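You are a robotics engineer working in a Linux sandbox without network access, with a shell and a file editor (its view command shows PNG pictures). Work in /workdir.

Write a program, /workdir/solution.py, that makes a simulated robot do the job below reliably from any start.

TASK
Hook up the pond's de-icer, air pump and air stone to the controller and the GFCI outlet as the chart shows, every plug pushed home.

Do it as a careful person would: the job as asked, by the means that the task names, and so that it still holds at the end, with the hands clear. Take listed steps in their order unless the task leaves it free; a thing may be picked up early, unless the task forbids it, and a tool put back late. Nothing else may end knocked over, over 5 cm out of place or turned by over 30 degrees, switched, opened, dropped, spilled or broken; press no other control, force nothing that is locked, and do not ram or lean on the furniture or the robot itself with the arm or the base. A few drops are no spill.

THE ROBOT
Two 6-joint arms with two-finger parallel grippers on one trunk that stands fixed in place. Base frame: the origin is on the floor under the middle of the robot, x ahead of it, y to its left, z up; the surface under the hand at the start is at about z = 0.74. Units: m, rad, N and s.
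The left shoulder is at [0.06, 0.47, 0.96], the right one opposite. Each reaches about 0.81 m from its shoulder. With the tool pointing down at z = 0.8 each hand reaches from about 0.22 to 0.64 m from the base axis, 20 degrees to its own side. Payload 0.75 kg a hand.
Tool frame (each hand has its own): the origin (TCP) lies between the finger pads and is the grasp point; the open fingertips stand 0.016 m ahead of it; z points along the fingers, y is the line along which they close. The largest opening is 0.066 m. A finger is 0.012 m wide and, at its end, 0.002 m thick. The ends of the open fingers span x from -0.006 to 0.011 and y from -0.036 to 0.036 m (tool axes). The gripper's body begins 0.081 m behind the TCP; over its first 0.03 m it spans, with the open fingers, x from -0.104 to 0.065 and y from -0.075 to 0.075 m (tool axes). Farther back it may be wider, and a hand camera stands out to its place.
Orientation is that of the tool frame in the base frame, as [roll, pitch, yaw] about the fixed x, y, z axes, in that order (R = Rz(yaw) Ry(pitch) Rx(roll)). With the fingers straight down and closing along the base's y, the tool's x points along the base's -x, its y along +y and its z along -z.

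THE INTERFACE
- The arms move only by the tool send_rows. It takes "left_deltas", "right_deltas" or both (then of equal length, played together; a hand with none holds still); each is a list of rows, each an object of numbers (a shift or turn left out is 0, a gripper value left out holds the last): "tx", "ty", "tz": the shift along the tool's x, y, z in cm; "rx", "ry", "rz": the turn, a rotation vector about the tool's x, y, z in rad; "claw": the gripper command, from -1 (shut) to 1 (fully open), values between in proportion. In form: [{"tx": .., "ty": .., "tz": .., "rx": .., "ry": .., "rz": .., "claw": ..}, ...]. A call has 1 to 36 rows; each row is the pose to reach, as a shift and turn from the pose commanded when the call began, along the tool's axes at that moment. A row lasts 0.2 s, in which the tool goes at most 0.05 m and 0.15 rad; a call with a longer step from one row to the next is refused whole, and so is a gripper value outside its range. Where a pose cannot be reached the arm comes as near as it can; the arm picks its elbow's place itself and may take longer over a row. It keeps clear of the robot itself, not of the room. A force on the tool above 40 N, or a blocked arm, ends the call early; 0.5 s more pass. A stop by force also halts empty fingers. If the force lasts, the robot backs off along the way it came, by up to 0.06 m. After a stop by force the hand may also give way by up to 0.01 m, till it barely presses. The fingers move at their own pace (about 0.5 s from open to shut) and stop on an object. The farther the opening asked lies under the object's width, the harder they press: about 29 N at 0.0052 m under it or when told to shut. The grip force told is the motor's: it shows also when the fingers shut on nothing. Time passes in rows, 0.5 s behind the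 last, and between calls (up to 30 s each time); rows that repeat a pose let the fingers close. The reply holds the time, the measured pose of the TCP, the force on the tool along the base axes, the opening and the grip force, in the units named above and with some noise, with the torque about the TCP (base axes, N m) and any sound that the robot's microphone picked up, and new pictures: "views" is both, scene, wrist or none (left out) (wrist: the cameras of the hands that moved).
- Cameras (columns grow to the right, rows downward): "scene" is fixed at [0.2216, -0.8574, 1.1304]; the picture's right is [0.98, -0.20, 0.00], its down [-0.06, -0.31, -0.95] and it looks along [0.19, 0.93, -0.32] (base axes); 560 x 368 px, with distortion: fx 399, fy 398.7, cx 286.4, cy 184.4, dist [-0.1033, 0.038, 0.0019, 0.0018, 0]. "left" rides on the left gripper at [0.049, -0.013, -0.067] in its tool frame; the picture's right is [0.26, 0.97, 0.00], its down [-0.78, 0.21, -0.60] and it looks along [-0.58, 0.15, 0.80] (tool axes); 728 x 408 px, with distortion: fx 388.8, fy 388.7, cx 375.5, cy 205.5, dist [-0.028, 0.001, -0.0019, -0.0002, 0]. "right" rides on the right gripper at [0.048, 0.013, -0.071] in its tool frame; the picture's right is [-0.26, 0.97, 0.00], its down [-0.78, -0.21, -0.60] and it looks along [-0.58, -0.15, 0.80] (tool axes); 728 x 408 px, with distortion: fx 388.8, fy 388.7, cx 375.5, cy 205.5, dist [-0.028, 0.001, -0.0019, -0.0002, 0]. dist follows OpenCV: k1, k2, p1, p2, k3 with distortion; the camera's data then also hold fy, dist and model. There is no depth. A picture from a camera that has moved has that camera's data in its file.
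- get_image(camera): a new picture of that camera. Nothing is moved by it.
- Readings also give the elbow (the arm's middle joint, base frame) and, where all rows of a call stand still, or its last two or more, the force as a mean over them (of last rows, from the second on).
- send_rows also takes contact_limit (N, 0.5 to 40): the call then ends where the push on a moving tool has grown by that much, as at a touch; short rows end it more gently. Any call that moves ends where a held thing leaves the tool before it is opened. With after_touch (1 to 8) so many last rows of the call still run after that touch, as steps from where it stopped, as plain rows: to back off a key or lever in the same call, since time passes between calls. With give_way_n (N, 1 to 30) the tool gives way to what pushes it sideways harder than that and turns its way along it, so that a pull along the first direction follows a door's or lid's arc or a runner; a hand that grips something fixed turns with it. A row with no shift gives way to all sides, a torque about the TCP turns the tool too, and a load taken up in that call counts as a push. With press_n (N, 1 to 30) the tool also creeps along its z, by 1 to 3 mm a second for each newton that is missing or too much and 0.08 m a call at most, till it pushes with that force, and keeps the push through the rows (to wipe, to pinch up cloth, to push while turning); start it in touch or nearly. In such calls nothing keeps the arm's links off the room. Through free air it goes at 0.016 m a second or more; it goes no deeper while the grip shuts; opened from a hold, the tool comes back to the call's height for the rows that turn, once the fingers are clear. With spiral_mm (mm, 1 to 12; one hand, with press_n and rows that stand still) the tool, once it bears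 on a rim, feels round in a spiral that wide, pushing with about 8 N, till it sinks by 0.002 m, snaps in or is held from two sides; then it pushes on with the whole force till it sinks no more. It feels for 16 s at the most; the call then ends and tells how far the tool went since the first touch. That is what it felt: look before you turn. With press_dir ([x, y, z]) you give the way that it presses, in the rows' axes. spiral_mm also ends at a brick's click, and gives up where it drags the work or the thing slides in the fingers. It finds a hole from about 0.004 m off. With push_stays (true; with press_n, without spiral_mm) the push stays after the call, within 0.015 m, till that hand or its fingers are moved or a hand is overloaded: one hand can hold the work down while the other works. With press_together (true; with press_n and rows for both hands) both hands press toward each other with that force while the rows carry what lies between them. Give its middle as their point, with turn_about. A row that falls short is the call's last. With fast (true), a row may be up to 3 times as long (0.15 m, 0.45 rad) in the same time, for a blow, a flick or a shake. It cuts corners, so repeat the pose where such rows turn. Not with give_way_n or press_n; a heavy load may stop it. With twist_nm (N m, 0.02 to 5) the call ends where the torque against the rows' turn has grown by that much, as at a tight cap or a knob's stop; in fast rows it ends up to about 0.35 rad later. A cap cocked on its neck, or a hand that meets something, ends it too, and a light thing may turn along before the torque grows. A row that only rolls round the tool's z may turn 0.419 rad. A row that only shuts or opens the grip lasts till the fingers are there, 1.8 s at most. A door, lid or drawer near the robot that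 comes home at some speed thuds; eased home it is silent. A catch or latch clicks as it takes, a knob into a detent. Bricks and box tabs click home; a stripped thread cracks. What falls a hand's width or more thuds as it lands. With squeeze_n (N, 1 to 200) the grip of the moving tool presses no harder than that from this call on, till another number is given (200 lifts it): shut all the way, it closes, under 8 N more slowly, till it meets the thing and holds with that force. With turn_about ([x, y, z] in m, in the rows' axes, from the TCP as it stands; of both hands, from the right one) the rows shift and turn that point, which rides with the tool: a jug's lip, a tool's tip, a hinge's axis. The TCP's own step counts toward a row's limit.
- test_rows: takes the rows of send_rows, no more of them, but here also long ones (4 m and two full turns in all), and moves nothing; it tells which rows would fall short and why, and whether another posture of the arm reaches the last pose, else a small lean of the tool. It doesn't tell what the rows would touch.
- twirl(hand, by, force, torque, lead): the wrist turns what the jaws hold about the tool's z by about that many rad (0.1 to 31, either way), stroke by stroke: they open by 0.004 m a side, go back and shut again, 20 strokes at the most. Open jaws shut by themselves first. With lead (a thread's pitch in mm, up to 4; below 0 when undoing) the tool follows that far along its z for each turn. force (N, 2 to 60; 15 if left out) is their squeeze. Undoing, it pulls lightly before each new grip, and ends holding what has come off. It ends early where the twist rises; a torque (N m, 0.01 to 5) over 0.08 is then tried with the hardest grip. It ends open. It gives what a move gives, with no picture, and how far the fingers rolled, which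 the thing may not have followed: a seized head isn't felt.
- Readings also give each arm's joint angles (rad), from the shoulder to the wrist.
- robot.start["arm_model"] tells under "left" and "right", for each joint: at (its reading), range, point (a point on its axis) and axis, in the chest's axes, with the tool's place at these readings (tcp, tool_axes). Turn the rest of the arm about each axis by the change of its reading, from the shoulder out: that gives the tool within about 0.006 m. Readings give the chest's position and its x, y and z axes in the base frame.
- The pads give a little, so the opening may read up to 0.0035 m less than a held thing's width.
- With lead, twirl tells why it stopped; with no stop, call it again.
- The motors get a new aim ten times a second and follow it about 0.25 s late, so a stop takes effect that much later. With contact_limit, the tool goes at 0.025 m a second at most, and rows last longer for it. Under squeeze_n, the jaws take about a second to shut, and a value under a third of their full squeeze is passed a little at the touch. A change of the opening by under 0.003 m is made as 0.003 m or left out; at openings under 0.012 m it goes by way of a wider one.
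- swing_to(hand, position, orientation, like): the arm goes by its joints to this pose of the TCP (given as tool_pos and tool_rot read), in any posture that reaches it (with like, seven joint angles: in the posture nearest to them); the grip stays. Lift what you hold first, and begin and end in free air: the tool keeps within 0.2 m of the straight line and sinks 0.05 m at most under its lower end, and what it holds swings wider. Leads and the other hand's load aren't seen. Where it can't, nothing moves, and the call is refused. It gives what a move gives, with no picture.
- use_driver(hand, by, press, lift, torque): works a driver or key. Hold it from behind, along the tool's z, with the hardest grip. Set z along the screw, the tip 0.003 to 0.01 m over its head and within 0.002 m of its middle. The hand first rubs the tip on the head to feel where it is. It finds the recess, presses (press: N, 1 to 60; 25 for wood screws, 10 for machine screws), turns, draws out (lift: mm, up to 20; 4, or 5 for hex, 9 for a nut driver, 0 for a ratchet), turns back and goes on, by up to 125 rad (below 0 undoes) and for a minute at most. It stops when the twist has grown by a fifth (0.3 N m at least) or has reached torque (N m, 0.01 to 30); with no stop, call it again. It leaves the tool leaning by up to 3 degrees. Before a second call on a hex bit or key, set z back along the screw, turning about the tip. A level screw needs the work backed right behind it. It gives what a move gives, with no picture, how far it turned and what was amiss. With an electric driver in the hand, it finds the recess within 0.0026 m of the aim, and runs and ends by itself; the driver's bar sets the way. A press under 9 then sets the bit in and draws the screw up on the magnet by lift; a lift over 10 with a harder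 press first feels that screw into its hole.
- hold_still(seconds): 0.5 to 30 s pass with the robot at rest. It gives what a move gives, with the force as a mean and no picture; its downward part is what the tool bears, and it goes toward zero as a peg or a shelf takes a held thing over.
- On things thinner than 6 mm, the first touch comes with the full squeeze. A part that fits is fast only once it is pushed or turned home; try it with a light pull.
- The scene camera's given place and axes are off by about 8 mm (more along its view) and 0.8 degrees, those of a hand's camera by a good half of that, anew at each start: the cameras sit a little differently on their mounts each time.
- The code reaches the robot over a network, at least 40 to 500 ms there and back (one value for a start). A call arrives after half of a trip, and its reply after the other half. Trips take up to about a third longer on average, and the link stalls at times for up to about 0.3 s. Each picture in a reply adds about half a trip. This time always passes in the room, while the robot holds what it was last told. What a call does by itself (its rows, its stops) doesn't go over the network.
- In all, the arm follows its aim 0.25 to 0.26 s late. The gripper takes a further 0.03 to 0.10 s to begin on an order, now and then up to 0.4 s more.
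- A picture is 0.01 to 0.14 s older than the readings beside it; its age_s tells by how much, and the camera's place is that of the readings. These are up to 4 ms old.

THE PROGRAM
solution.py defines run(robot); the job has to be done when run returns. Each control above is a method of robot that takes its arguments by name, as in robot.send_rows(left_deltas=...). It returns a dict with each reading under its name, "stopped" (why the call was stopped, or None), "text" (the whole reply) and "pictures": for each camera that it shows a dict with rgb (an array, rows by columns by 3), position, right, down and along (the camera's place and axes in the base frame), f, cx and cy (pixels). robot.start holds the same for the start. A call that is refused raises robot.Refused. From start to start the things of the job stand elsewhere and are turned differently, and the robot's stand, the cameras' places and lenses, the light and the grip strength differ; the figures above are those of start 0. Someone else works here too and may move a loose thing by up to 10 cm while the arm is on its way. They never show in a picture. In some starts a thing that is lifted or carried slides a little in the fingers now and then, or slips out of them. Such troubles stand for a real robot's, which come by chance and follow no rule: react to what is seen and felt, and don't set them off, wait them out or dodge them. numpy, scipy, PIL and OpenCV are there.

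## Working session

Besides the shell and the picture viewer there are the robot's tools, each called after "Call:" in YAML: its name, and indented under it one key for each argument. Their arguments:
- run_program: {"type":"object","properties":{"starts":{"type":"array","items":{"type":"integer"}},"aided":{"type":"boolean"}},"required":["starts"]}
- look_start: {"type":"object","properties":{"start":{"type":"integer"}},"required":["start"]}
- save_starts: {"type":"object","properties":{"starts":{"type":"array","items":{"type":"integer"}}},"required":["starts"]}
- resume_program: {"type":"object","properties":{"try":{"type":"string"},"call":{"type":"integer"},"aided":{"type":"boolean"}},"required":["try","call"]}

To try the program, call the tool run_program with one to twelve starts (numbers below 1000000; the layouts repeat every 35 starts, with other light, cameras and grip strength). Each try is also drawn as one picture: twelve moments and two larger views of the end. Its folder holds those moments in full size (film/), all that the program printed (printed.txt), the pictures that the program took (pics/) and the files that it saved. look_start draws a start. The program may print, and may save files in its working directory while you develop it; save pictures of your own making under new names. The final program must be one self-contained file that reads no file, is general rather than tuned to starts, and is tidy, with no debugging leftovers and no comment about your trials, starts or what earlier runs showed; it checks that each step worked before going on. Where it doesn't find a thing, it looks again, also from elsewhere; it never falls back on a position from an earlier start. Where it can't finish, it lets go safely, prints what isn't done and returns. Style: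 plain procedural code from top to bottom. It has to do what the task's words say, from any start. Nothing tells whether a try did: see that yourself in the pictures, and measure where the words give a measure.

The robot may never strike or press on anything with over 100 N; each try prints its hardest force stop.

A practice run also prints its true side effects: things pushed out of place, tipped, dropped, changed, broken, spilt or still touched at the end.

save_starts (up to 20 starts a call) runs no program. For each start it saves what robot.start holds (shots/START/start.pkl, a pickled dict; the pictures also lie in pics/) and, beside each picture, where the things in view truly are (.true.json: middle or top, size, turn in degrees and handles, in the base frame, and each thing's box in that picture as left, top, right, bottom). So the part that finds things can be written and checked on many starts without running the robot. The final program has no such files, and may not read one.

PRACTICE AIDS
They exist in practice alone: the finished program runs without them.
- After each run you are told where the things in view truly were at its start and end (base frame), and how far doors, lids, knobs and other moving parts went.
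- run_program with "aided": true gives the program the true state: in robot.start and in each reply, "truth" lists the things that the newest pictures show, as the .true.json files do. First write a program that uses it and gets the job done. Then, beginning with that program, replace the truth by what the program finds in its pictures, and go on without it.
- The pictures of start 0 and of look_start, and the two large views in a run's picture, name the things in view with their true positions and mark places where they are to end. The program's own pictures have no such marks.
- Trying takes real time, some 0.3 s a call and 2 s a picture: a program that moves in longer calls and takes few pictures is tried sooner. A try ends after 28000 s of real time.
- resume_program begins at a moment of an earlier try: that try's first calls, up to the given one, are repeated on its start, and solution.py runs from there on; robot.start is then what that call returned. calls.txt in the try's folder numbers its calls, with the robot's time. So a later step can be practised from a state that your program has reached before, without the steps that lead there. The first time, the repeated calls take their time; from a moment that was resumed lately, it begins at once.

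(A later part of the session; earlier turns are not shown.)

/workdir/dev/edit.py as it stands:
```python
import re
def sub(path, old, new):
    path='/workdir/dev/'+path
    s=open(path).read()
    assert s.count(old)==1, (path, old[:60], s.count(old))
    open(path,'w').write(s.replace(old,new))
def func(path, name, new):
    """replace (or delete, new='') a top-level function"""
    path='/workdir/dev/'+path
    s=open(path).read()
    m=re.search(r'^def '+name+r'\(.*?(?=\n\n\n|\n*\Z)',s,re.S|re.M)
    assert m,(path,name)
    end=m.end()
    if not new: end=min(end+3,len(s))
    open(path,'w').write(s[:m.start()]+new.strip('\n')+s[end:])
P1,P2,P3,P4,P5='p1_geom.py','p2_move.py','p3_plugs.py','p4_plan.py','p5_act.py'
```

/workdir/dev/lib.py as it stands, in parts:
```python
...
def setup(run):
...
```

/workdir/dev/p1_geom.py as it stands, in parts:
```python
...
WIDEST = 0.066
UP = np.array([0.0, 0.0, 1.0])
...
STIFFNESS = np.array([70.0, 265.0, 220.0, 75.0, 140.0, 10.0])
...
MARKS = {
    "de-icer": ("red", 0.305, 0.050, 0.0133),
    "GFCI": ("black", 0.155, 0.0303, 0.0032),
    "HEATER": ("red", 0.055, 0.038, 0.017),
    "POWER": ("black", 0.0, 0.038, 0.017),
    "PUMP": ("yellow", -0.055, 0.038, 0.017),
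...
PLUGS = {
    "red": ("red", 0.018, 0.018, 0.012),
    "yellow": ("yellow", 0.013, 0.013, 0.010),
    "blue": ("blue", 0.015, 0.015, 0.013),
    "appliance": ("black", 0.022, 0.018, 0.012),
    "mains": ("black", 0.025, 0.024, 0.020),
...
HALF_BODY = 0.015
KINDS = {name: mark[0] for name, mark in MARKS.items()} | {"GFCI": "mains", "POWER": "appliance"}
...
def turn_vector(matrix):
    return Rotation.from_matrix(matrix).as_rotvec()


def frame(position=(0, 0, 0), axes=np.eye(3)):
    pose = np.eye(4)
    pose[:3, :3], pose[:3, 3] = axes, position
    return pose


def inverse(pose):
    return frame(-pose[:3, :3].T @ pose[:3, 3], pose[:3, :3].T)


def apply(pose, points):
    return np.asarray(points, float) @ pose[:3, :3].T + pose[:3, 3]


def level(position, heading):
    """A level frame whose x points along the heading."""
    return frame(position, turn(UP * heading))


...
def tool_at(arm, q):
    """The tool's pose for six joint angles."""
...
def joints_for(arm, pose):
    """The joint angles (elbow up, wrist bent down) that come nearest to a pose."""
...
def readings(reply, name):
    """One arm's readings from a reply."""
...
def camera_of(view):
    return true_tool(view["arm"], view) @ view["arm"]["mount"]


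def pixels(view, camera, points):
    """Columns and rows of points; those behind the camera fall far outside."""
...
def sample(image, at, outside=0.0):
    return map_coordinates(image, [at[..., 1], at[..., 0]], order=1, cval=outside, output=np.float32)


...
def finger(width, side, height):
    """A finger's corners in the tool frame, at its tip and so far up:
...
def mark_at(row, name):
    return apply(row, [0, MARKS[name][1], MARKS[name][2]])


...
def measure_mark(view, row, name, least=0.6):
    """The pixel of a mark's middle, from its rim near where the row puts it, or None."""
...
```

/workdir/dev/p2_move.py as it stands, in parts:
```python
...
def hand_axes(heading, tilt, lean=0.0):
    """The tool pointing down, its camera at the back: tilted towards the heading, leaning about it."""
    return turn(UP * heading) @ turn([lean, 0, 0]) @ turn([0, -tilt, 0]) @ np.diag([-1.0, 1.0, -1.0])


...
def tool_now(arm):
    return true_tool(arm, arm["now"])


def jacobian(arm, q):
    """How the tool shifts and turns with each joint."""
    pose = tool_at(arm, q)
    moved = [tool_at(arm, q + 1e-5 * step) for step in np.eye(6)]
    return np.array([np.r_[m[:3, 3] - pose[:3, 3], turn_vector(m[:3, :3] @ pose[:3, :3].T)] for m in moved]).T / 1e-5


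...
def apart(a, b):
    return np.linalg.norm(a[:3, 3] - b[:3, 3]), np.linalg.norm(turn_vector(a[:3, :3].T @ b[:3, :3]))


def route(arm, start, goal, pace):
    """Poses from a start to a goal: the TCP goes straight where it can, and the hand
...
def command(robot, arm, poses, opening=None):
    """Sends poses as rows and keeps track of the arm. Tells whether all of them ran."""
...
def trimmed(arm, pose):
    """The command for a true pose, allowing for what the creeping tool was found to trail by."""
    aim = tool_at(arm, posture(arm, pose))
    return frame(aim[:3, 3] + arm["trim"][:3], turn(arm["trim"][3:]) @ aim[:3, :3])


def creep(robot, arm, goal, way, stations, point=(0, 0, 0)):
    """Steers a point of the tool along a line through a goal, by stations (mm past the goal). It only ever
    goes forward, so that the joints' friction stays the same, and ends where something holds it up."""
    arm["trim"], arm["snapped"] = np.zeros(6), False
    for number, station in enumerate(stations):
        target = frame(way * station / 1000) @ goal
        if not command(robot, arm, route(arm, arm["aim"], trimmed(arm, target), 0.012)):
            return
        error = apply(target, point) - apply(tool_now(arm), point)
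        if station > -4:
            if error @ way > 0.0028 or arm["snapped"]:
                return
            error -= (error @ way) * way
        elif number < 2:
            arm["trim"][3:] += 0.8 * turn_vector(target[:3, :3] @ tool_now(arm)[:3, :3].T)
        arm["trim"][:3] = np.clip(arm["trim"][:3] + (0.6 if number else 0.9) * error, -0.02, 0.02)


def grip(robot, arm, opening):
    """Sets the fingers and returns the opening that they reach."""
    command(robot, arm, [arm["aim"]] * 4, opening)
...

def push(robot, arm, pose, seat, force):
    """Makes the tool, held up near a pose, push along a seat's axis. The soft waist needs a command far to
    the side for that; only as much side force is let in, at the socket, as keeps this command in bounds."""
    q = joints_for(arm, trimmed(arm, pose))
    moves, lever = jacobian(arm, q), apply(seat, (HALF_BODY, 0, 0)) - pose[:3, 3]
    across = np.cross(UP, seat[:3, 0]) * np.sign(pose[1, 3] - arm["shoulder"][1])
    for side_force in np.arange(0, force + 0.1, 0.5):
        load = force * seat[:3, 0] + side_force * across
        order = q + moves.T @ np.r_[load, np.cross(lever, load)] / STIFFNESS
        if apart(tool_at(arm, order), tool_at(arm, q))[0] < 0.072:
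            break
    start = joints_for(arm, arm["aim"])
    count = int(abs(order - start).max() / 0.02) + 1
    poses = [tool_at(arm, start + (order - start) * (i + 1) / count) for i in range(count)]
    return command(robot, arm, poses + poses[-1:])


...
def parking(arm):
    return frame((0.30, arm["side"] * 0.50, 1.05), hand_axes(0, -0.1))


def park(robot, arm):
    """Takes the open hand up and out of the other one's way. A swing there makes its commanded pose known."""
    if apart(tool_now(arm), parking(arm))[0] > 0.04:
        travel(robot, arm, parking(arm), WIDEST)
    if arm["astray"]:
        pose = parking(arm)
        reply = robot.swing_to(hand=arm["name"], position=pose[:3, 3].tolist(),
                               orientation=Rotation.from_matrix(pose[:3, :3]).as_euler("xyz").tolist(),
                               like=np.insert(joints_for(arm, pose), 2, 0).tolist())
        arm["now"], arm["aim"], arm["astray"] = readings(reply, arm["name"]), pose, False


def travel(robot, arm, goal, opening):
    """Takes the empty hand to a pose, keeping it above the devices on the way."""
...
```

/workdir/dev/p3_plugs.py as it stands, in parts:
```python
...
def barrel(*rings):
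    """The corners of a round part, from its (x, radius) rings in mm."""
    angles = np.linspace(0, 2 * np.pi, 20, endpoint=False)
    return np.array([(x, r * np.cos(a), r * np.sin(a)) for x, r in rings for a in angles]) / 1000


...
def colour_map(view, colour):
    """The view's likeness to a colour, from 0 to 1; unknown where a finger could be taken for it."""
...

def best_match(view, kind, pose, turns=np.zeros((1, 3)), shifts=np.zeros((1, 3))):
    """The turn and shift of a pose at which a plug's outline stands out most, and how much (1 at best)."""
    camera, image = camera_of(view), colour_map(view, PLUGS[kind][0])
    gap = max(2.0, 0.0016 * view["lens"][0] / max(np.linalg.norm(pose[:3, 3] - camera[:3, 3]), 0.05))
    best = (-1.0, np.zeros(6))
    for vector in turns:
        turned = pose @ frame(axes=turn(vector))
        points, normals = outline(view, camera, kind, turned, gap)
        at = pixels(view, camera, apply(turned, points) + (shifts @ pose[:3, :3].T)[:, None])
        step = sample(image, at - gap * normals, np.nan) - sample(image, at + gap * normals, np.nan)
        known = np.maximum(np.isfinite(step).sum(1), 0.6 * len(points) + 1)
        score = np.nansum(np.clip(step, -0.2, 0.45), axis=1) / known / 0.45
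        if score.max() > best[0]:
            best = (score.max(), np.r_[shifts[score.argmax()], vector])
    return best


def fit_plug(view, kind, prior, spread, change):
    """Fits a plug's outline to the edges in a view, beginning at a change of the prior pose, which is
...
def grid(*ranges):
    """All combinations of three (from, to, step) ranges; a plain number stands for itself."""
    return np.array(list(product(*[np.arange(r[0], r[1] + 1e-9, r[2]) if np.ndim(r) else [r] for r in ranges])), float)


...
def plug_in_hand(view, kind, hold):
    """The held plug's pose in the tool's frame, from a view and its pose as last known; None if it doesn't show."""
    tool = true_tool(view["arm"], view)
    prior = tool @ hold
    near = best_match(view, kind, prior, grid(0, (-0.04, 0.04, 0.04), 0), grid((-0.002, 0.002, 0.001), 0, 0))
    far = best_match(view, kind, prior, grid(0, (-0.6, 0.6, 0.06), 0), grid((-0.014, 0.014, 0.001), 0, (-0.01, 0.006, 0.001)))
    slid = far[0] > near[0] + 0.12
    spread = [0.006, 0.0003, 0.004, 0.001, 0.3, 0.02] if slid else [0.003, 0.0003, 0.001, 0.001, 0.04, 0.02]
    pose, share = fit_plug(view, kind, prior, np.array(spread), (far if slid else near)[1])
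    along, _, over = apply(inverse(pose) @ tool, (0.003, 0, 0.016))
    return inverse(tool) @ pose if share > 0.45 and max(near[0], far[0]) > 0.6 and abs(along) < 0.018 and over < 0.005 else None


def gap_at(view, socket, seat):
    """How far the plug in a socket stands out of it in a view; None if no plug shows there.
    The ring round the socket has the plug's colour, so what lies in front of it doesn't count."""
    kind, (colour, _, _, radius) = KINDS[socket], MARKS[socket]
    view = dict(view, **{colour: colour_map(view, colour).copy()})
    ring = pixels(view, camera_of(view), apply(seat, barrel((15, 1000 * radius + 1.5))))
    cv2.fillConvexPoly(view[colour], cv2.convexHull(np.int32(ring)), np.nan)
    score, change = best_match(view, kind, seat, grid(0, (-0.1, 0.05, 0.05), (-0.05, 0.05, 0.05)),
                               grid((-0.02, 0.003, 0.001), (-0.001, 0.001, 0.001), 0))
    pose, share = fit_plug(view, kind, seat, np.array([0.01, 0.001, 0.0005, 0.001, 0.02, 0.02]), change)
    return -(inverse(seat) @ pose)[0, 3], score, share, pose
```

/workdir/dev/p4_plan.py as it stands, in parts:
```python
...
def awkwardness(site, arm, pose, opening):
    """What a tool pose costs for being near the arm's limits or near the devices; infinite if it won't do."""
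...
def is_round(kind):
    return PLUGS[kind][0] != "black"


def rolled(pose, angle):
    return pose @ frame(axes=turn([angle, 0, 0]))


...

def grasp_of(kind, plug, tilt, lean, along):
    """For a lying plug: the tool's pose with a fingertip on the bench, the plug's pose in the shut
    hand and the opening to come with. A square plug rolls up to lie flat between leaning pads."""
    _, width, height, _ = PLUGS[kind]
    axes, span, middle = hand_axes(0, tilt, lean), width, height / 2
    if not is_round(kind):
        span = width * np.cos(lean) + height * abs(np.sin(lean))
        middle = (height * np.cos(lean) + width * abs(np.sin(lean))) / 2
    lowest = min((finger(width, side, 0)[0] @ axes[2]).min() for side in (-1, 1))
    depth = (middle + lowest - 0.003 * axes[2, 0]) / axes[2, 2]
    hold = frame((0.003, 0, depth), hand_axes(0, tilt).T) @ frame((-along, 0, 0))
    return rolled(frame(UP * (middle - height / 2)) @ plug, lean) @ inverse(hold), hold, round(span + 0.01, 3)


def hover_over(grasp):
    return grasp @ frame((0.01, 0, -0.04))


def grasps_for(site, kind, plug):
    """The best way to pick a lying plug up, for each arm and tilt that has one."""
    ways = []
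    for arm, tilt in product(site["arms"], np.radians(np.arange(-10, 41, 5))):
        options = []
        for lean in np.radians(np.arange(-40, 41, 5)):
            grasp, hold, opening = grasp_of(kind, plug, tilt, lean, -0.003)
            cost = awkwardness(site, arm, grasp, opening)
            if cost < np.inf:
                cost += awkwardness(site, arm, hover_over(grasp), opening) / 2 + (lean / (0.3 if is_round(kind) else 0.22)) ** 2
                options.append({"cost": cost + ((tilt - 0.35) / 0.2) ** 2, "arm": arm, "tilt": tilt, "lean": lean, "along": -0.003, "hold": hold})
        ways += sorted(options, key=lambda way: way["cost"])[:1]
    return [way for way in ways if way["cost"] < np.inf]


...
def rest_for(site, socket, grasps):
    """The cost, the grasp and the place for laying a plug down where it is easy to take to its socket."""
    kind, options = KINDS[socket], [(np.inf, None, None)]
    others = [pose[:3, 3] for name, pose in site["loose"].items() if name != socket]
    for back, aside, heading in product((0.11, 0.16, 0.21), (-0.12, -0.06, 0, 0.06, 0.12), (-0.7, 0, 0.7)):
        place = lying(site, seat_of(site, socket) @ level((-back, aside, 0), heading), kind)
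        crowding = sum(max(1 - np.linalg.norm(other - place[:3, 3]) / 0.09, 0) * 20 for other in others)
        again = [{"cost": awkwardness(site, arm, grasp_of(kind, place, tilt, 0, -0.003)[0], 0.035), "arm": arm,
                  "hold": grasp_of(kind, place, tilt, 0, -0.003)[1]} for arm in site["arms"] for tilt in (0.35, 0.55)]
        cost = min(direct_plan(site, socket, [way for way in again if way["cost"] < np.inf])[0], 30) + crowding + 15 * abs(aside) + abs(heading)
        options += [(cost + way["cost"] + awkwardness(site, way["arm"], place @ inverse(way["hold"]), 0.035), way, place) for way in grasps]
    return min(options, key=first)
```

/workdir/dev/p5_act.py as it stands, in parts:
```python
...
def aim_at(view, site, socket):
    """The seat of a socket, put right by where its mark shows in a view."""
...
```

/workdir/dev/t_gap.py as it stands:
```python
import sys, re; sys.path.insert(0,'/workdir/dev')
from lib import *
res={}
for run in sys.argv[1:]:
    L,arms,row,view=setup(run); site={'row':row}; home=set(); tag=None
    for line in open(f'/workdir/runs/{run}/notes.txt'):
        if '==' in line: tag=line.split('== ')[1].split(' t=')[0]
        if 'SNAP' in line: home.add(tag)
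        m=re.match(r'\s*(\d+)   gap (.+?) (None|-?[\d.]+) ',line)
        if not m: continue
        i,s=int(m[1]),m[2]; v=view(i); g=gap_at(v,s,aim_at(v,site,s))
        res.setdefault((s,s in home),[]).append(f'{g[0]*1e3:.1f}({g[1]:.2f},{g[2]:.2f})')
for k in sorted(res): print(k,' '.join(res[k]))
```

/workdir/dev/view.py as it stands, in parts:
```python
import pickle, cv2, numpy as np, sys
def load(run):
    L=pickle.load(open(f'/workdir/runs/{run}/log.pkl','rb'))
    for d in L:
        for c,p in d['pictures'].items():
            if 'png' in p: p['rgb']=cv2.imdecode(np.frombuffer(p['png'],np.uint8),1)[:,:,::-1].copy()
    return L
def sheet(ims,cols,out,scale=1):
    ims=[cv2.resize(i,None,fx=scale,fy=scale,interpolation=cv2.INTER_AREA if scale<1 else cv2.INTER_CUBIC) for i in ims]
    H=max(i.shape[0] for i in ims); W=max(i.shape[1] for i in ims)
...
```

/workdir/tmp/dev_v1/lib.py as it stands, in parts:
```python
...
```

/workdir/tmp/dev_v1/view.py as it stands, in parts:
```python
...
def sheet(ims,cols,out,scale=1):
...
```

View /workdir/tmp/v.png

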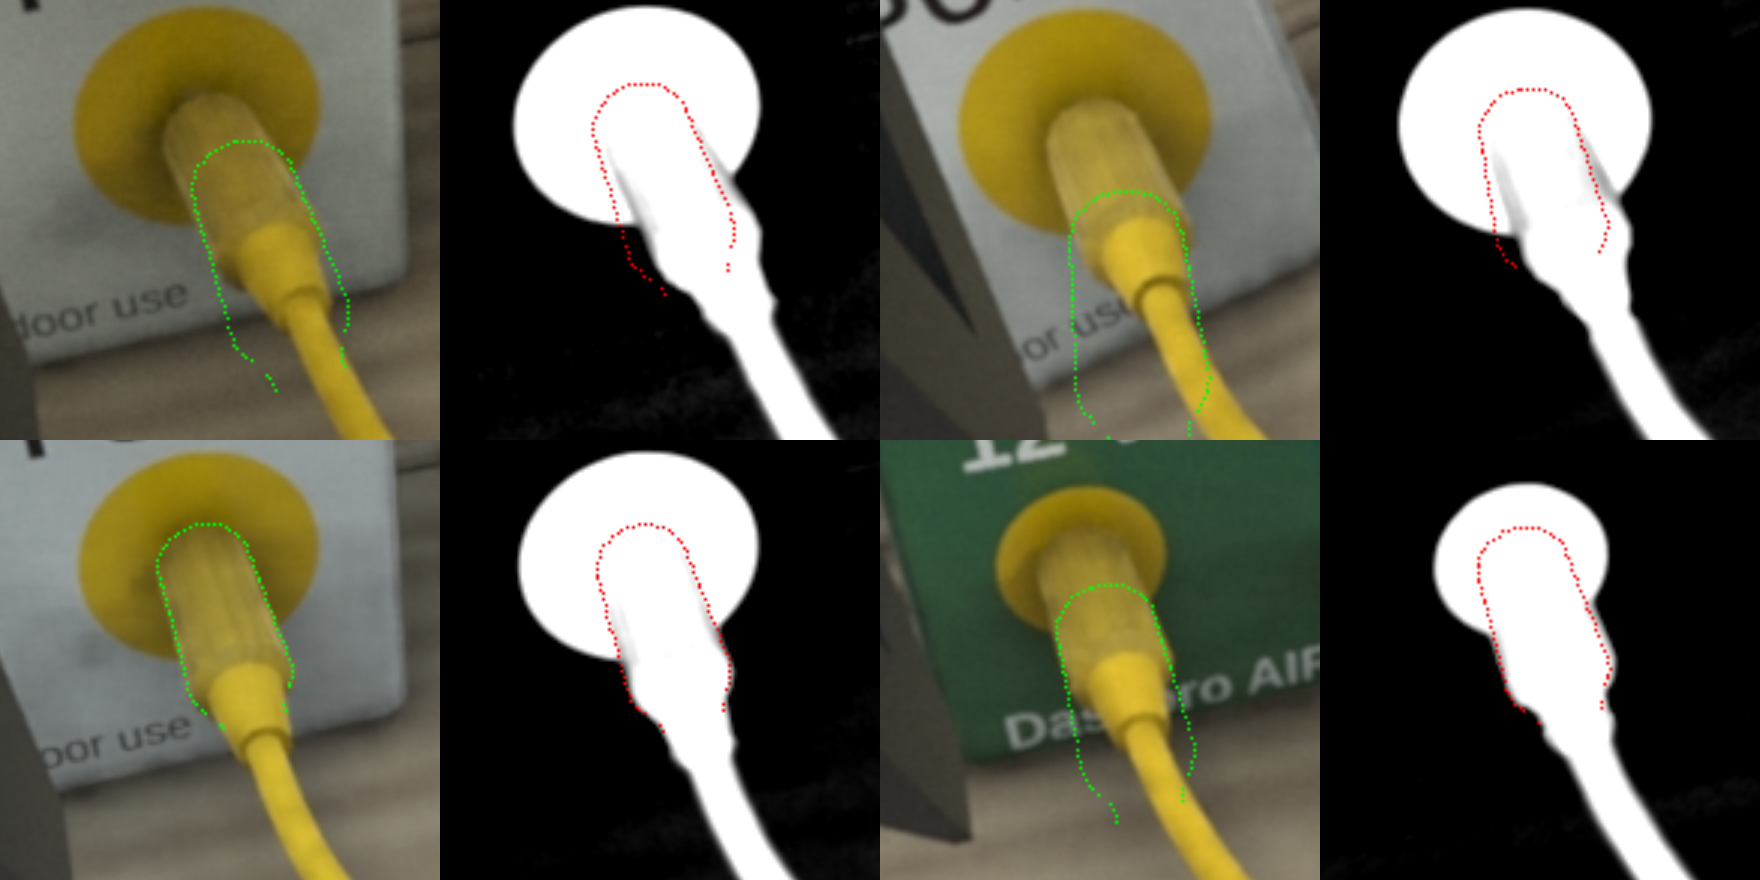

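```bash
cd /workdir; python3 - <<'E'
import sys; sys.path.insert(0,'dev')
from edit import *
sub(P3,'''def best_match(view, kind, pose, turns=np.zeros((1, 3)), shifts=np.zeros((1, 3))):
    """The turn and shift of a pose at which a plug's outline stands out most, and how much (1 at best)."""''','''def best_match(view, kind, pose, turns=np.zeros((1, 3)), shifts=np.zeros((1, 3)), least=0.6):
    """The turn and shift of a pose at which a plug's outline stands out most, and how much:
    1 at best, and less if not the least share of the outline is in sight."""''')
sub(P3,"0.6 * len(points) + 1)\n        score","least * len(points) + 1)\n        score")
func(P3,'gap_at','''def gap_at(view, socket, seat):
    """How far the plug in a socket stands out of it in a view; None if no plug shows there.
    The ring round the socket has the plug's colour, so what lies in front of it doesn't count."""
    kind, (colour, _, _, radius) = KINDS[socket], MARKS[socket]
    view = dict(view, **{colour: colour_map(view, colour).copy()})
    ring = pixels(view, camera_of(view), apply(seat, barrel((15, 1000 * radius + 1))))
    cv2.fillConvexPoly(view[colour], cv2.convexHull(np.int32(ring)), np.nan)
    score, change = best_match(view, kind, seat, grid(0, (-0.06, 0, 0.06), (-0.06, 0.06, 0.06)),
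                               grid((-PLUGS[kind][3] - 0.002, 0.002, 0.001), (-0.002, 0.002, 0.001), 0), 0.2)
    pose = fit_plug(view, kind, seat, np.array([0.01, 0.001, 0.0005, 0.001, 0.02, 0.04]), change)[0]
    return -(inverse(seat) @ pose)[0, 3], score, -1000*change[0], pose
''')
E
cat >> dev/t_gap.py <<'E'
# empty sockets
out=[]
for run in sys.argv[1:]:
    L,arms,row,view=setup(run); site={'row':row}
    for i,d in enumerate(L[:45]):
        if d['call']!='get_image': continue
        v=view(i)
        for s in MARKS:
            if measure_mark(v,row,s) is not None and np.linalg.norm(mark_at(row,s)-camera_of(v)[:3,3])<0.24: out.append((round(gap_at(v,s,aim_at(v,site,s))[1],2),s))
print(sorted(out)[::-1][:8],len(out))
E
OMP_NUM_THREADS=1 python dev/t_gap.py 012_start{0,1,2,3,4,5}
```

```text
('12 V', False) 3.6(1.00,7.00) 3.7(1.00,6.00) 12.4(1.00,12.00) 6.8(0.82,-0.00) 2.9(1.00,6.00) 3.6(1.00,7.00) 5.0(1.00,9.00)
('12 V', True) -1.0(1.00,-1.00) -1.3(1.00,2.00) -0.8(1.00,2.00) -0.9(1.00,2.00) -1.3(1.00,3.00) -1.6(1.00,2.00) -0.6(1.00,2.00) -0.5(1.00,2.00) -1.0(1.00,1.00) -0.8(1.00,1.00) -1.6(1.00,2.00)
('AIR', False) 4.7(1.00,3.00) 4.7(1.00,5.00) 4.6(1.00,5.00) 5.1(1.00,4.00) 4.4(1.00,3.00) 6.6(1.00,5.00)
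('AIR', True) 0.4(1.00,2.00) 0.4(1.00,2.00) -0.0(1.00,2.00) -0.1(1.00,2.00) -0.3(1.00,2.00) -0.3(1.00,2.00) -0.2(1.00,2.00) 0.2(1.00,2.00) -0.4(1.00,1.00) 0.1(1.00,2.00) 0.8(1.00,2.00) 0.3(1.00,-0.00)
('GFCI', False) 5.2(0.94,3.00) 6.1(0.91,5.00) 4.3(0.95,3.00) 5.3(0.91,4.00) 4.5(0.94,3.00)
('GFCI', True) -1.4(0.94,-2.00) -0.5(0.94,-2.00) -0.1(0.94,-1.00) -0.2(0.96,-1.00) -0.1(0.97,-1.00) -0.6(0.96,-2.00) -1.1(0.94,-2.00) -1.3(0.91,-2.00) 0.1(0.93,-2.00) 0.1(0.93,-1.00) 0.0(0.95,-2.00) -0.3(0.96,-1.00)
('HEATER', False) 4.8(1.00,3.00) 2.8(1.00,5.00) 3.5(1.00,3.00) 2.9(1.00,2.00) 3.6(1.00,3.00) 4.0(1.00,4.00) 3.0(1.00,3.00) 2.1(1.00,2.00) 1.8(1.00,3.00) 4.0(1.00,6.00)
('HEATER', True) -0.5(1.00,0.00) -0.7(1.00,1.00) -0.6(1.00,0.00) -1.0(1.00,0.00)
('POWER', False) 4.9(1.00,3.00) 4.4(1.00,4.00) 5.9(1.00,6.00) 5.1(0.98,6.00) 4.6(0.99,4.00) 6.9(1.00,6.00)
('POWER', True) 0.9(1.00,0.00) 0.7(1.00,1.00) 0.2(1.00,-2.00) 0.3(1.00,-1.00) 0.5(1.00,-1.00) 0.5(1.00,0.00) -0.0(1.00,-1.00) 0.1(1.00,-1.00) 0.1(1.00,0.00) 0.1(1.00,0.00) 1.0(1.00,-1.00) 0.9(1.00,0.00)
('PUMP', False) 2.4(1.00,5.00) 3.2(1.00,7.00) 4.2(1.00,4.00)
('PUMP', True) -0.2(1.00,2.00) -0.2(1.00,2.00) -0.5(1.00,-2.00) -0.4(1.00,-2.00)
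('de-icer', False) 5.3(1.00,7.00) 2.6(1.00,1.00) 2.8(1.00,5.00)
('de-icer', True) -1.4(1.00,-1.00) -1.3(1.00,-1.00) -1.0(1.00,-2.00) -1.0(1.00,-2.00) -0.2(1.00,-1.00) -0.2(1.00,-2.00) -1.4(1.00,-2.00) -0.9(1.00,1.00) -1.1(1.00,0.00)
('stone', False) 2.5(1.00,4.00) 4.5(1.00,4.00) 3.7(0.99,3.00) 7.8(1.00,8.00)
('stone', True) 0.3(1.00,2.00) 0.2(1.00,2.00) 0.4(1.00,2.00) 0.4(1.00,2.00) 0.2(0.95,1.00) 0.1(0.95,1.00) 0.3(1.00,2.00) 0.2(1.00,2.00) 0.8(1.00,3.00) 0.4(1.00,3.00) -0.2(1.00,1.00) -0.2(1.00,-0.00)
[(np.float64(0.34), 'GFCI'), (np.float64(0.31), 'GFCI'), (np.float64(0.27), 'GFCI'), (np.float64(0.27), 'GFCI'), (np.float64(0.26), 'AIR'), (np.float64(0.22), 'GFCI'), (np.float64(0.16), 'AIR'), (np.float64(0.16), 'AIR')] 25
```

```bash
cd /workdir; python3 - <<'E'
import re
for s in range(6):
    lines=open(f'runs/012_start{s}/notes.txt').read().split('\n'); tag=''
    for i,l in enumerate(lines):
        if '==' in l: tag=l.split('== ')[1].split(' t=')[0]
        if ' aim ' in l and 'creep' in lines[i+1]:
            d=[x for x in lines[i+2:i+4] if 'drive' in x]
            ok=len(d)>1
            if s==1 and tag=='HEATER': continue
            if not ok or tag=='POWER': print(s,tag.ljust(7),'OK  ' if ok else 'MISS',lines[i+1][13:].replace(' ',''),'|',d[0].split('end')[1] if d else '')
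E
```

```text
0 POWER   OK   (-4.7,-0.6,-1.3)(-2.8,-0.3,-0.2)(-2.3,-0.0,-0.1)(-0.0,-1.2,0.7)(0.8,-1.2,0.5)(0.9,-0.5,-0.3) |  (-9.0,0.2,-0.6) F (-7.5,1.3,-0.6) 
1 POWER   MISS (-6.1,-0.3,-0.2)(-4.2,-0.5,0.1)(-1.9,-0.0,-0.2)(-0.1,-0.7,0.5)(0.2,-0.5,-0.1)(0.3,-0.6,-0.2) |  (-11.3,-0.8,-1.6) F (-7.8,0.3,5.9) 
1 POWER   MISS (-6.2,-1.0,-1.0)(-3.4,-0.4,0.7)(-2.4,-0.3,-0.1)(-0.6,-0.0,-0.6)(-0.1,-1.0,-0.2)(-0.0,-1.1,0.1) |  (-11.8,-0.9,-0.1) F (-10.8,5.2,3.4) 
1 POWER   OK   (-6.6,0.3,-0.1)(-3.8,-0.1,0.5)(-2.1,-0.0,-0.6)(-0.4,-0.3,-0.6)(0.2,-0.6,-0.6)(0.2,-0.5,-0.6) |  (-9.2,0.2,-0.1) F (-10.9,6.4,-1.1) 
2 POWER   MISS (-6.1,0.4,-0.3)(-4.2,-0.5,0.3)(-1.8,0.2,-0.1)(0.5,-0.9,-0.3)(0.5,-1.0,-0.4)(0.6,-1.0,-0.8) |  (-11.4,-1.0,-1.3) F (-9.3,1.1,5.2) 
2 POWER   OK   (-5.7,0.0,0.7)(-5.3,-0.5,0.5)(-2.0,-0.7,-1.1)(0.2,-0.7,-0.8)(0.3,-0.7,-0.7)(0.4,-0.8,-0.7) |  (-8.8,-0.2,-0.3) F (-11.1,2.5,-0.6) 
2 12 V    MISS (-3.9,-0.1,0.4)(-2.3,0.6,0.9)(-0.3,0.3,0.0)(1.0,0.9,0.4)(1.2,0.8,0.0)(1.8,0.8,-2.7) |  (2.7,-8.4,-1.0) F (-4.0,-4.2,-0.1) 
3 POWER   MISS (-3.8,-0.3,-0.1)(-1.8,-0.9,-0.2)(-0.6,0.1,0.0)(1.0,0.4,-0.3)(1.5,-0.4,-0.3)(1.5,-0.4,-0.3) |  (-10.4,-0.3,-0.7) F (-11.2,5.9,2.2) 
3 POWER   OK   (-6.3,-0.3,0.1)(-4.4,-0.7,0.1)(-2.4,-0.1,0.0)(-1.0,-0.5,0.1)(0.7,0.2,-0.4)(1.2,-0.3,-0.5) |  (-8.9,0.3,-0.4) F (-9.2,2.8,0.5) 
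4 POWER   MISS (-6.4,-0.1,0.1)(-4.5,0.1,-0.4)(-1.8,-0.1,-0.1)(-1.2,0.1,0.1)(-0.7,0.8,0.2)(-0.6,1.0,0.0) |  (-12.0,0.8,0.2) F (-9.1,-0.6,5.1) 
4 POWER   OK   (-9.2,1.2,0.2)(-5.4,0.1,-0.0)(-4.4,0.4,-0.2)(-2.6,-0.3,-0.5)(-1.0,0.7,0.3)(-0.8,0.7,0.3) |  (-8.5,0.1,0.2) F (-13.9,-7.3,2.2) 
4 HEATER  MISS (-6.6,0.3,-0.5)(-3.6,0.4,0.3)(-2.3,0.0,-0.1)(-0.3,0.3,0.2)(0.3,0.5,-1.3)(0.3,0.5,-1.3) |  (-11.4,0.5,-1.9) F (-8.1,-1.2,5.1) 
5 POWER   MISS (-6.1,-1.0,-0.5)(-4.0,-0.4,0.4)(-1.5,0.7,0.2)(-0.7,-0.4,0.2)(-0.5,-0.7,0.1)(-0.5,-0.7,0.1) |  (-12.2,-0.7,-1.7) F (-14.1,8.4,3.4) 
5 POWER   MISS (-5.5,0.4,-0.3)(-4.2,-0.5,-0.9)(-2.3,-0.2,0.7)(-0.9,-0.1,-0.2)(-0.4,-0.4,-0.2)(-0.4,-0.5,-0.3) |  (-12.0,-0.6,-2.1) F (-4.9,-3.3,5.2) 
5 POWER   OK   (-9.5,-1.0,0.8)(-5.4,-0.4,0.0)(-4.6,-0.8,-0.3)(-1.5,-0.5,0.0)(-1.1,-1.3,-0.1)(-1.0,-1.2,-0.4) |  (-7.4,0.2,-0.8) F (-13.7,8.6,1.6) 
5 AIR     MISS (-5.9,0.9,-0.2)(-3.7,-0.1,-0.0)(-2.4,0.6,-0.6)(-0.5,-0.3,-0.4)(0.2,0.1,-0.3)(0.3,0.2,-0.4) |  (-12.5,0.8,-0.3) F (-13.2,-5.4,3.1) 
5 stone   MISS (-6.6,-0.6,-1.0)(-3.9,0.9,-0.0)(-1.9,0.7,0.2)(-0.5,-0.0,-0.3)(0.5,0.1,0.3)(0.8,0.2,-0.8) |  (-11.8,0.5,-0.6) F (-16.7,-3.6,5.7) 
5 stone   MISS (-6.2,-0.3,-0.5)(-3.5,0.1,0.5)(-2.4,-0.2,0.0)(-0.6,0.4,-0.9)(-0.4,0.4,-0.9)(-0.4,0.4,-1.0) |  (-12.5,0.8,-0.5) F (-13.8,-0.8,5.1) 
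```

```bash
cd /workdir; python3 - <<'E'
import re
for s in range(6):
    lines=open(f'runs/012_start{s}/notes.txt').read().split('\n'); tag=''
    for i,l in enumerate(lines):
        if '==' in l: tag=l.split('== ')[1].split(' t=')[0]
        if ' hover ' in l and 'creep' in lines[i+1]:
            print(s,tag.ljust(7),''.join(lines[i+1].split()[-3:]),lines[i+2].split()[-1],lines[i+3][14:].split('tilt')[0])
E
```

```text
0 PUMP    (-1.4,-1.6,0.8)(-0.5,-1.6,0.9)(-0.1,-2.2,1.3) 0.0114  [ 3.5 -0.  15.4] 
0 POWER   (-0.8,-0.3,-0.6)(-0.6,1.0,0.1)(-0.1,1.7,0.5) 0.021  [ 2.3 -0.   8.6] 
0 HEATER  (1.8,0.7,-0.3)(1.9,1.4,0.3)(1.9,1.8,0.5) 0.0165  [3.3 0.1 9. ] 
0 AIR     (-1.1,0.2,1.1)(0.5,-0.2,0.7)(0.8,-0.6,0.9) 0.0138  [ 2.3  0.  12.5] 
0 GFCI    (-1.2,0.1,1.0)(0.7,0.6,0.7)(0.7,0.4,0.8) 0.0258  [ 1.8 -0.4  6.5] 
0 12 V    (-1.9,0.9,0.7)(0.9,-0.1,0.3)(0.9,0.1,0.3) 0.0117  [ 2.3  0.1 11.9] 
0 stone   (-10.0,-1.9,-0.8)(-3.5,-0.9,-0.6)(-1.1,-1.4,-0.2) 0.0138  [ 1.4  0.3 16.5] 
1 PUMP    (-0.7,-0.8,0.7)(0.0,-1.8,1.3)(0.0,-1.9,1.2) 0.0117  [ 4.  -0.1 14.5] 
1 POWER   (1.2,0.2,-0.1)(1.3,0.5,0.1)(1.3,0.8,0.1) 0.0209  [ 2.7 -0.   8.5] 
1 HEATER  (1.3,0.5,0.7)(1.4,1.1,1.3)(1.6,1.6,1.7) 0.0166  [4.4 0.  8.5] 
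1 HEATER  (1.7,0.9,-0.2)(1.9,0.3,-0.2)(1.8,0.1,-0.3) 0.0166  [1.3 0.  9.4] 
1 HEATER  (7.0,-0.6,-0.4)(7.7,-0.7,0.9)(8.4,-1.0,2.0) 0.0162  [3.6 0.1 3.4] 
1 HEATER  (-1.5,-0.2,0.5)(0.7,0.1,0.2)(0.9,0.3,0.5) 0.0167  [ 2.   0.  10.5] 
1 HEATER  (8.1,0.0,0.2)(8.3,-0.2,1.1)(8.6,-0.4,1.5) 0.0166  [2.7 0.2 3.5] 
1 AIR     (-0.8,0.4,-0.3)(0.6,-0.1,-1.0)(0.7,-0.2,-1.0) 0.0135  [ 1.5  0.1 14.1] 
1 GFCI    (0.7,0.2,-0.2)(2.1,-0.4,-0.4)(2.3,-0.5,-0.4) 0.0239  [ 1.  -0.1  5.8] 
1 de-icer (-1.0,-0.5,-0.7)(0.2,0.3,-0.6)(0.3,0.6,-0.3) 0.0166  [ 1.1  0.  10.5] 
1 12 V    (-1.0,0.1,-0.2)(1.0,0.3,-0.7)(1.1,0.7,-0.7) 0.0119  [ 0.5 -0.1 12. ] 
1 stone   (-1.6,-0.5,-0.4)(0.0,-0.4,-0.3)(0.0,-0.1,-0.3) 0.0135  [ 0.7  0.1 14.6] 
2 POWER   (-1.3,1.0,-0.7)(-0.4,2.3,-0.6)(-0.1,3.2,-0.2) 0.0211  [ 2.1 -0.1 10.1] 
2 PUMP    (-11.9,-6.9,-1.2)(-3.5,-2.6,-0.9)(-1.5,-1.6,-0.3) 0.0116  [ 1.1 -0.1 17.2] 
2 HEATER  (1.4,1.0,0.1)(1.4,1.4,0.5)(1.8,2.2,0.8) 0.0165  [2.7 0.1 9.5] 
2 AIR     (2.0,-0.6,-0.3)(2.4,-1.2,0.3)(2.9,-2.0,1.1) 0.0135  [ 2.8 -0.  10.8] 
2 GFCI    (-1.3,0.5,-1.3)(1.0,0.3,-1.5)(1.2,-0.4,-1.3) 0.024  [0.3 0.1 6.4] 
2 de-icer (1.5,2.5,-0.2)(2.0,1.8,0.1)(2.1,1.5,0.2) 0.0165  [0.7 0.1 9.3] 
2 12 V    (-12.2,-0.2,-0.3)(-11.4,1.8,0.0)(-6.1,3.8,1.7) 0.0111  [ 2.9 -0.3 19.9] 
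2 stone   (-8.6,1.1,-0.2)(-2.5,0.7,1.5)(-1.7,1.5,-0.6) 0.0132  [ 0.7  0.1 16.2] 
3 PUMP    (-0.6,-0.7,-0.8)(-0.2,-2.3,0.8)(-0.2,-2.6,1.1) 0.0115  [ 3.6  0.  11.4] 
3 POWER   (-1.5,0.1,-0.5)(-0.8,1.2,-0.0)(-0.6,1.4,0.0) 0.0212  [ 2.1 -0.   9.1] 
3 AIR     (-4.3,-0.7,-0.0)(-2.6,-1.5,0.8)(-1.9,-3.2,2.4) 0.0137  [ 3.7 -0.1 15.9] 
3 HEATER  (1.4,0.1,0.5)(1.9,0.8,1.5)(2.0,0.9,1.7) 0.0166  [3.7 0.  8.9] 
3 GFCI    (1.2,-0.4,-0.4)(1.3,-0.6,-0.3)(1.3,-0.8,-0.3) 0.0238  [0.7 0.  6.2] 
3 de-icer (-1.1,-0.1,-0.6)(0.4,-0.7,-0.6)(0.5,-1.0,-0.7) 0.0166  [ 0.4  0.1 10.4] 
3 12 V    (-1.7,1.9,-1.5)(0.4,1.2,-1.0)(0.5,1.4,-0.9) 0.0115  [ 0.8 -0.  12.2] 
3 stone   (-13.1,0.4,-0.4)(-10.5,-0.4,-0.4)(-5.3,-0.7,-1.3) 0.013  [-0.7  0.  20.2] 
4 PUMP    (-1.0,0.5,-0.5)(0.2,-1.1,1.0)(0.5,-1.6,1.3) 0.0116  [ 3.4 -0.  14.2] 
4 POWER   (-0.6,-0.3,-1.1)(0.6,0.9,-0.1)(0.8,1.9,0.3) 0.0211  [1.6 0.  8.7] 
4 POWER   (-13.5,0.2,2.0)(-10.4,2.2,1.2)(-5.4,3.4,-0.9) 0.0207  [ 1.5 -0.  14.9] 
4 AIR     (1.7,0.1,-0.5)(2.1,-1.4,0.4)(2.1,-1.7,0.6) 0.0136  [ 1.8  0.  10.9] 
4 HEATER  (-8.4,0.3,-0.6)(-3.2,-0.3,0.4)(-1.9,-0.2,-0.3) 0.0167  [ 1.7 -0.  13.8] 
4 GFCI    (-1.0,0.3,-0.2)(0.9,0.3,-0.6)(1.0,-0.1,-0.7) 0.0238  [ 0.3 -0.   6.5] 
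4 de-icer (1.7,0.6,-0.5)(1.9,0.5,-0.4)(2.0,0.3,-0.4) 0.0167  [ 0.5  0.2 10.5] 
4 12 V    (1.1,-0.3,-0.2)(1.2,-0.2,-0.2)(1.4,-0.1,-0.0) 0.0116  [ 1.1 -0.1 12.1] 
4 stone   (-1.0,-0.1,-0.3)(0.9,-0.0,-0.2)(1.1,0.2,-0.2) 0.0136  [ 0.2 -0.  12.1] 
5 PUMP    (-1.2,0.1,-0.6)(0.1,-1.4,0.3)(0.3,-2.4,0.8) 0.0117  [ 2.6 -0.1 13.4] 
5 POWER   (-1.4,0.0,-0.6)(-0.3,2.1,-0.5)(-0.0,2.7,-0.3) 0.0211  [ 2.8 -0.1 10.3] 
5 HEATER  (1.4,0.2,1.1)(1.6,0.5,1.7)(1.7,0.8,2.2) 0.0166  [4.2 0.1 8.2] 
5 AIR     (-1.1,-0.7,0.5)(-0.7,-1.2,0.6)(-0.1,-2.3,1.0) 0.0137  [ 2.7  0.2 12.8] 
5 GFCI    (1.3,1.6,0.2)(1.4,1.0,0.2)(1.4,0.7,0.2) 0.0239  [1.5 0.  6. ] 
5 de-icer (-0.7,-0.5,-0.3)(1.1,-0.0,0.2)(1.1,-0.4,0.2) 0.0166  [1.5 0.1 9.7] 
5 12 V    (-5.3,0.4,-0.3)(-2.9,0.6,-0.7)(-2.5,0.8,-0.8) 0.0118  [-0.5 -0.1 14.8] 
5 stone   (1.7,0.3,0.1)(1.9,0.5,0.2)(2.0,0.7,0.3) 0.0137  [ 1.  -0.  11.2] 
```

```bash
cd /workdir; cp -r dev tmp/dev_v2; python3 - <<'E'
import sys; sys.path.insert(0,'dev')
from edit import *
sub(P3,"    return -(inverse(seat) @ pose)[0, 3], score, -1000*change[0], pose","    return -(inverse(seat) @ pose)[0, 3] if score > 0.6 else None")
sub(P3,"abs(along) < 0.018 and over < 0.005","abs(along) < 0.018 and over < 0.003")
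func(P2,'creep','''def creep(robot, arm, goal, way, stations, point=(0, 0, 0)):
    """Steers a point of the tool along a line through a goal, by stations (mm past the goal). It only ever
    goes forward, so that the joints' friction stays the same, and ends where something holds it up."""
    arm["trim"], arm["snapped"] = np.zeros(6), False
    for number, station in enumerate(np.divide(stations, 1000)):
        target = frame(way * station) @ goal
        if not command(robot, arm, route(arm, arm["aim"], trimmed(arm, target), 0.012)):
            return
        error = apply(target, point) - apply(tool_now(arm), point)
        lag = error @ way
        if station - lag > (stations[-1] - 1) / 1000 or arm["snapped"] or (station > 0 and lag > 0.008):
            return
        if station > -0.003 and station - lag > -0.003 and stations[-1] > 0:
            if lag > 0.0028:
                return
            error -= lag * way
        elif number < 2:
            arm["trim"][3:] += 0.8 * turn_vector(target[:3, :3] @ tool_now(arm)[:3, :3].T)
        arm["trim"][:3] = np.clip(arm["trim"][:3] + (0.6 if number else 0.9) * error, -0.02, 0.02)
''')
func(P2,'push','''def push(robot, arm, pose, seat, force):
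    """Makes the tool, held up near a pose, push straight along a seat's axis. The soft waist needs a command
    far to the side for that; the part of the force that takes more than it keeps up comes as a short thrust."""
    q = joints_for(arm, trimmed(arm, pose))
    moves, lever = jacobian(arm, q), apply(seat, (HALF_BODY, 0, 0)) - pose[:3, 3]
    give = moves.T @ np.r_[seat[:3, 0], np.cross(lever, seat[:3, 0])] / STIFFNESS
    reach = np.linalg.norm(moves[:3] @ give)
    steady, start = min(force, 0.066 / reach), joints_for(arm, arm["aim"])
    count = int(abs(q + steady * give - start).max() / 0.02) + 1
    orders = list(np.linspace(start, q + steady * give, count + 1)[1:])
    if force > steady:
        rise = list(q + np.linspace(steady, force, int((force - steady) * reach / 0.042) + 2)[:, None] * give)
        orders += rise + rise[::-1][1:]
    command(robot, arm, [tool_at(arm, order) for order in orders + orders[-1:]])
''')
func(P2,'park','''def park(robot, arm):
    """Takes the open hand up and out of the other one's way. A swing there makes its commanded pose known."""
    pose = parking(arm)
    if apart(tool_now(arm), pose)[0] > 0.04:
        travel(robot, arm, pose, WIDEST)
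    if arm["astray"]:
        reply = robot.swing_to(hand=arm["name"], position=pose[:3, 3].tolist(),
                               orientation=Rotation.from_matrix(pose[:3, :3]).as_euler("xyz").tolist(),
                               like=np.insert(joints_for(arm, pose), 2, 0).tolist())
        arm["now"], arm["aim"], arm["astray"] = readings(reply, arm["name"]), pose, False
''')
func(P4,'grasp_of','''def grasp_of(kind, plug, tilt, lean, high=False):
    """For a lying plug: the tool's pose with a fingertip on the bench, the plug's pose in the shut hand and the
    opening to come with. A square plug rolls up to lie flat between leaning pads. A high grasp lies farther
    forward and stays above a cord beside the plug."""
    _, width, height, _ = PLUGS[kind]
    axes, span, middle = hand_axes(0, tilt, lean), width, height / 2
    if not is_round(kind):
        span = width * np.cos(lean) + height * abs(np.sin(lean))
        middle = (height * np.cos(lean) + width * abs(np.sin(lean))) / 2
    lowest = min((finger(width, side, 0)[0] @ axes[2]).min() for side in (-1, 1))
    along, rise = (0.003, min(height / 2 - 0.003, 0.007)) if high else (-0.003, 0)
    depth = (middle + lowest - rise - 0.003 * axes[2, 0]) / axes[2, 2]
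    hold = frame((0.003, 0, depth), hand_axes(0, tilt).T) @ frame((-along, 0, 0))
    return rolled(frame(UP * (middle - height / 2)) @ plug, lean) @ inverse(hold), hold, round(span + 0.01, 3)
''')
func(P4,'grasps_for','''def grasps_for(site, kind, plug, high):
    """The best way to pick a lying plug up, for each arm and tilt that has one."""
    ways = []
    for arm, tilt in product(site["arms"], np.radians(np.arange(-10, 41, 5))):
        options = []
        for lean in np.radians(np.arange(-40, 41, 5)):
            grasp, hold, opening = grasp_of(kind, plug, tilt, lean, high)
            cost = awkwardness(site, arm, grasp, opening)
            if cost < np.inf:
                cost += awkwardness(site, arm, hover_over(grasp), opening) / 2
                cost += (lean / (0.3 if is_round(kind) else 0.22)) ** 2 + ((tilt - 0.35) / 0.2) ** 2
                options.append({"cost": cost, "arm": arm, "tilt": tilt, "lean": lean, "high": high, "hold": hold})
        ways += sorted(options, key=lambda way: way["cost"])[:1]
    return [way for way in ways if way["cost"] < np.inf]
''')
sub(P4,'''        again = [{"cost": awkwardness(site, arm, grasp_of(kind, place, tilt, 0, -0.003)[0], 0.035), "arm": arm,
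                  "hold": grasp_of(kind, place, tilt, 0, -0.003)[1]} for arm in site["arms"] for tilt in (0.35, 0.55)]''','''        again = [{"cost": awkwardness(site, arm, grasp, opening), "arm": arm, "hold": hold} for arm in site["arms"]
                 for grasp, hold, opening in (grasp_of(kind, place, tilt, 0) for tilt in (0.35, 0.55))]''')
E
grep -n "depth = " dev/p4_plan.py; OMP_NUM_THREADS=1 python - <<'E'
import sys; sys.path.insert(0,'/workdir/dev')
from lib import *
for k in PLUGS:
    for high in (False,True):
        g,h,o=grasp_of(k,level((0,0,PLUGS[k][2]/2),0),0.35,0,high)
        print(k,high,h[:3,3]*1e3,apply(g,np.vstack([finger(PLUGS[k][1],s,0)[0] for s in (-1,1)]))[:,2].min()*1e3)
E
```

```text
67:    depth = (middle + lowest - rise - 0.003 * axes[2, 0]) / axes[2, 2]
red False [0.18 0.   9.46] 0.0
red True [ 5.82  0.   13.79] 5.999999999999998
yellow False [ 0.18  0.   12.12] 0.0
yellow True [ 5.82  0.   13.79] 3.4999999999999996
blue False [ 0.18  0.   11.05] 0.0
blue True [ 5.82  0.   13.79] 4.500000000000001
appliance False [0.18 0.   9.46] 0.0
appliance True [ 5.82  0.   13.79] 5.999999999999998
mains False [0.18 0.   6.26] 0.0
mains True [ 5.82  0.   11.66] 6.999999999999999
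```

```bash
cd /workdir; cat >> dev/p3_plugs.py <<'E'


def leads_in(views, site):
    """For each colour, the points of the bench before the devices where the views show a lead of that colour."""
    spots = np.stack(np.meshgrid(np.arange(0.185, 0.64, 0.002), np.arange(-0.58, 0.62, 0.002), [site["row"][2, 3] + 0.003]), -1)[:, :, 0]
    before = apply(inverse(site["row"]), spots)[..., 0] < -0.012
    leads = {}
    for colour in ("red", "yellow", "blue", "black"):
        seen = np.zeros(before.shape, bool)
        for view in views:
            camera = camera_of(view)
            near = abs(spots[..., 1] - camera[1, 3]) < 0.16
            seen[near] |= sample(colour_map(view, colour), pixels(view, camera, spots[near])) > 0.6
        leads[colour] = spots[cv2.morphologyEx(np.uint8(seen & before), cv2.MORPH_OPEN, np.ones((2, 2))) > 0]
    return leads
E
cat > /tmp/a.py <<'E'
import sys, re; sys.path.insert(0,'/workdir/dev')
from lib import *
ims=[]
for s in range(6):
    L,arms,row,view=setup(f'012_start{s}'); site={'row':row}
    views=[view(i) for i,d in enumerate(L[:45]) if d['call']=='get_image']; views=[v for v in views if v['read'][2,3]>0.95]
    t=time.time(); leads=leads_in(views,site); print(time.time()-t,{k:len(v) for k,v in leads.items()})
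    im=np.full((400,960,3),255,np.uint8)
    for c,col in zip(leads,[(0,0,255),(0,200,220),(255,80,0),(0,0,0)]):
        for p in leads[c]: cv2.circle(im,(int(500-p[1]*800),int(530-p[0]*800)),1,col,-1)
    cv2.rectangle(im,(0,0),(959,399),(0,0,0)); ims.append(im)
sheet(ims,2,'/workdir/tmp/v.png')
E
OMP_NUM_THREADS=1 python /tmp/a.py
```

```text
0.27953219413757324 {'red': 1095, 'yellow': 801, 'blue': 845, 'black': 806}
0.25742411613464355 {'red': 1047, 'yellow': 815, 'blue': 823, 'black': 938}
0.23928570747375488 {'red': 1032, 'yellow': 917, 'blue': 811, 'black': 960}
0.24667739868164062 {'red': 1003, 'yellow': 839, 'blue': 844, 'black': 729}
0.21503162384033203 {'red': 1024, 'yellow': 839, 'blue': 847, 'black': 428}
0.1875607967376709 {'red': 1063, 'yellow': 850, 'blue': 851, 'black': 488}
```

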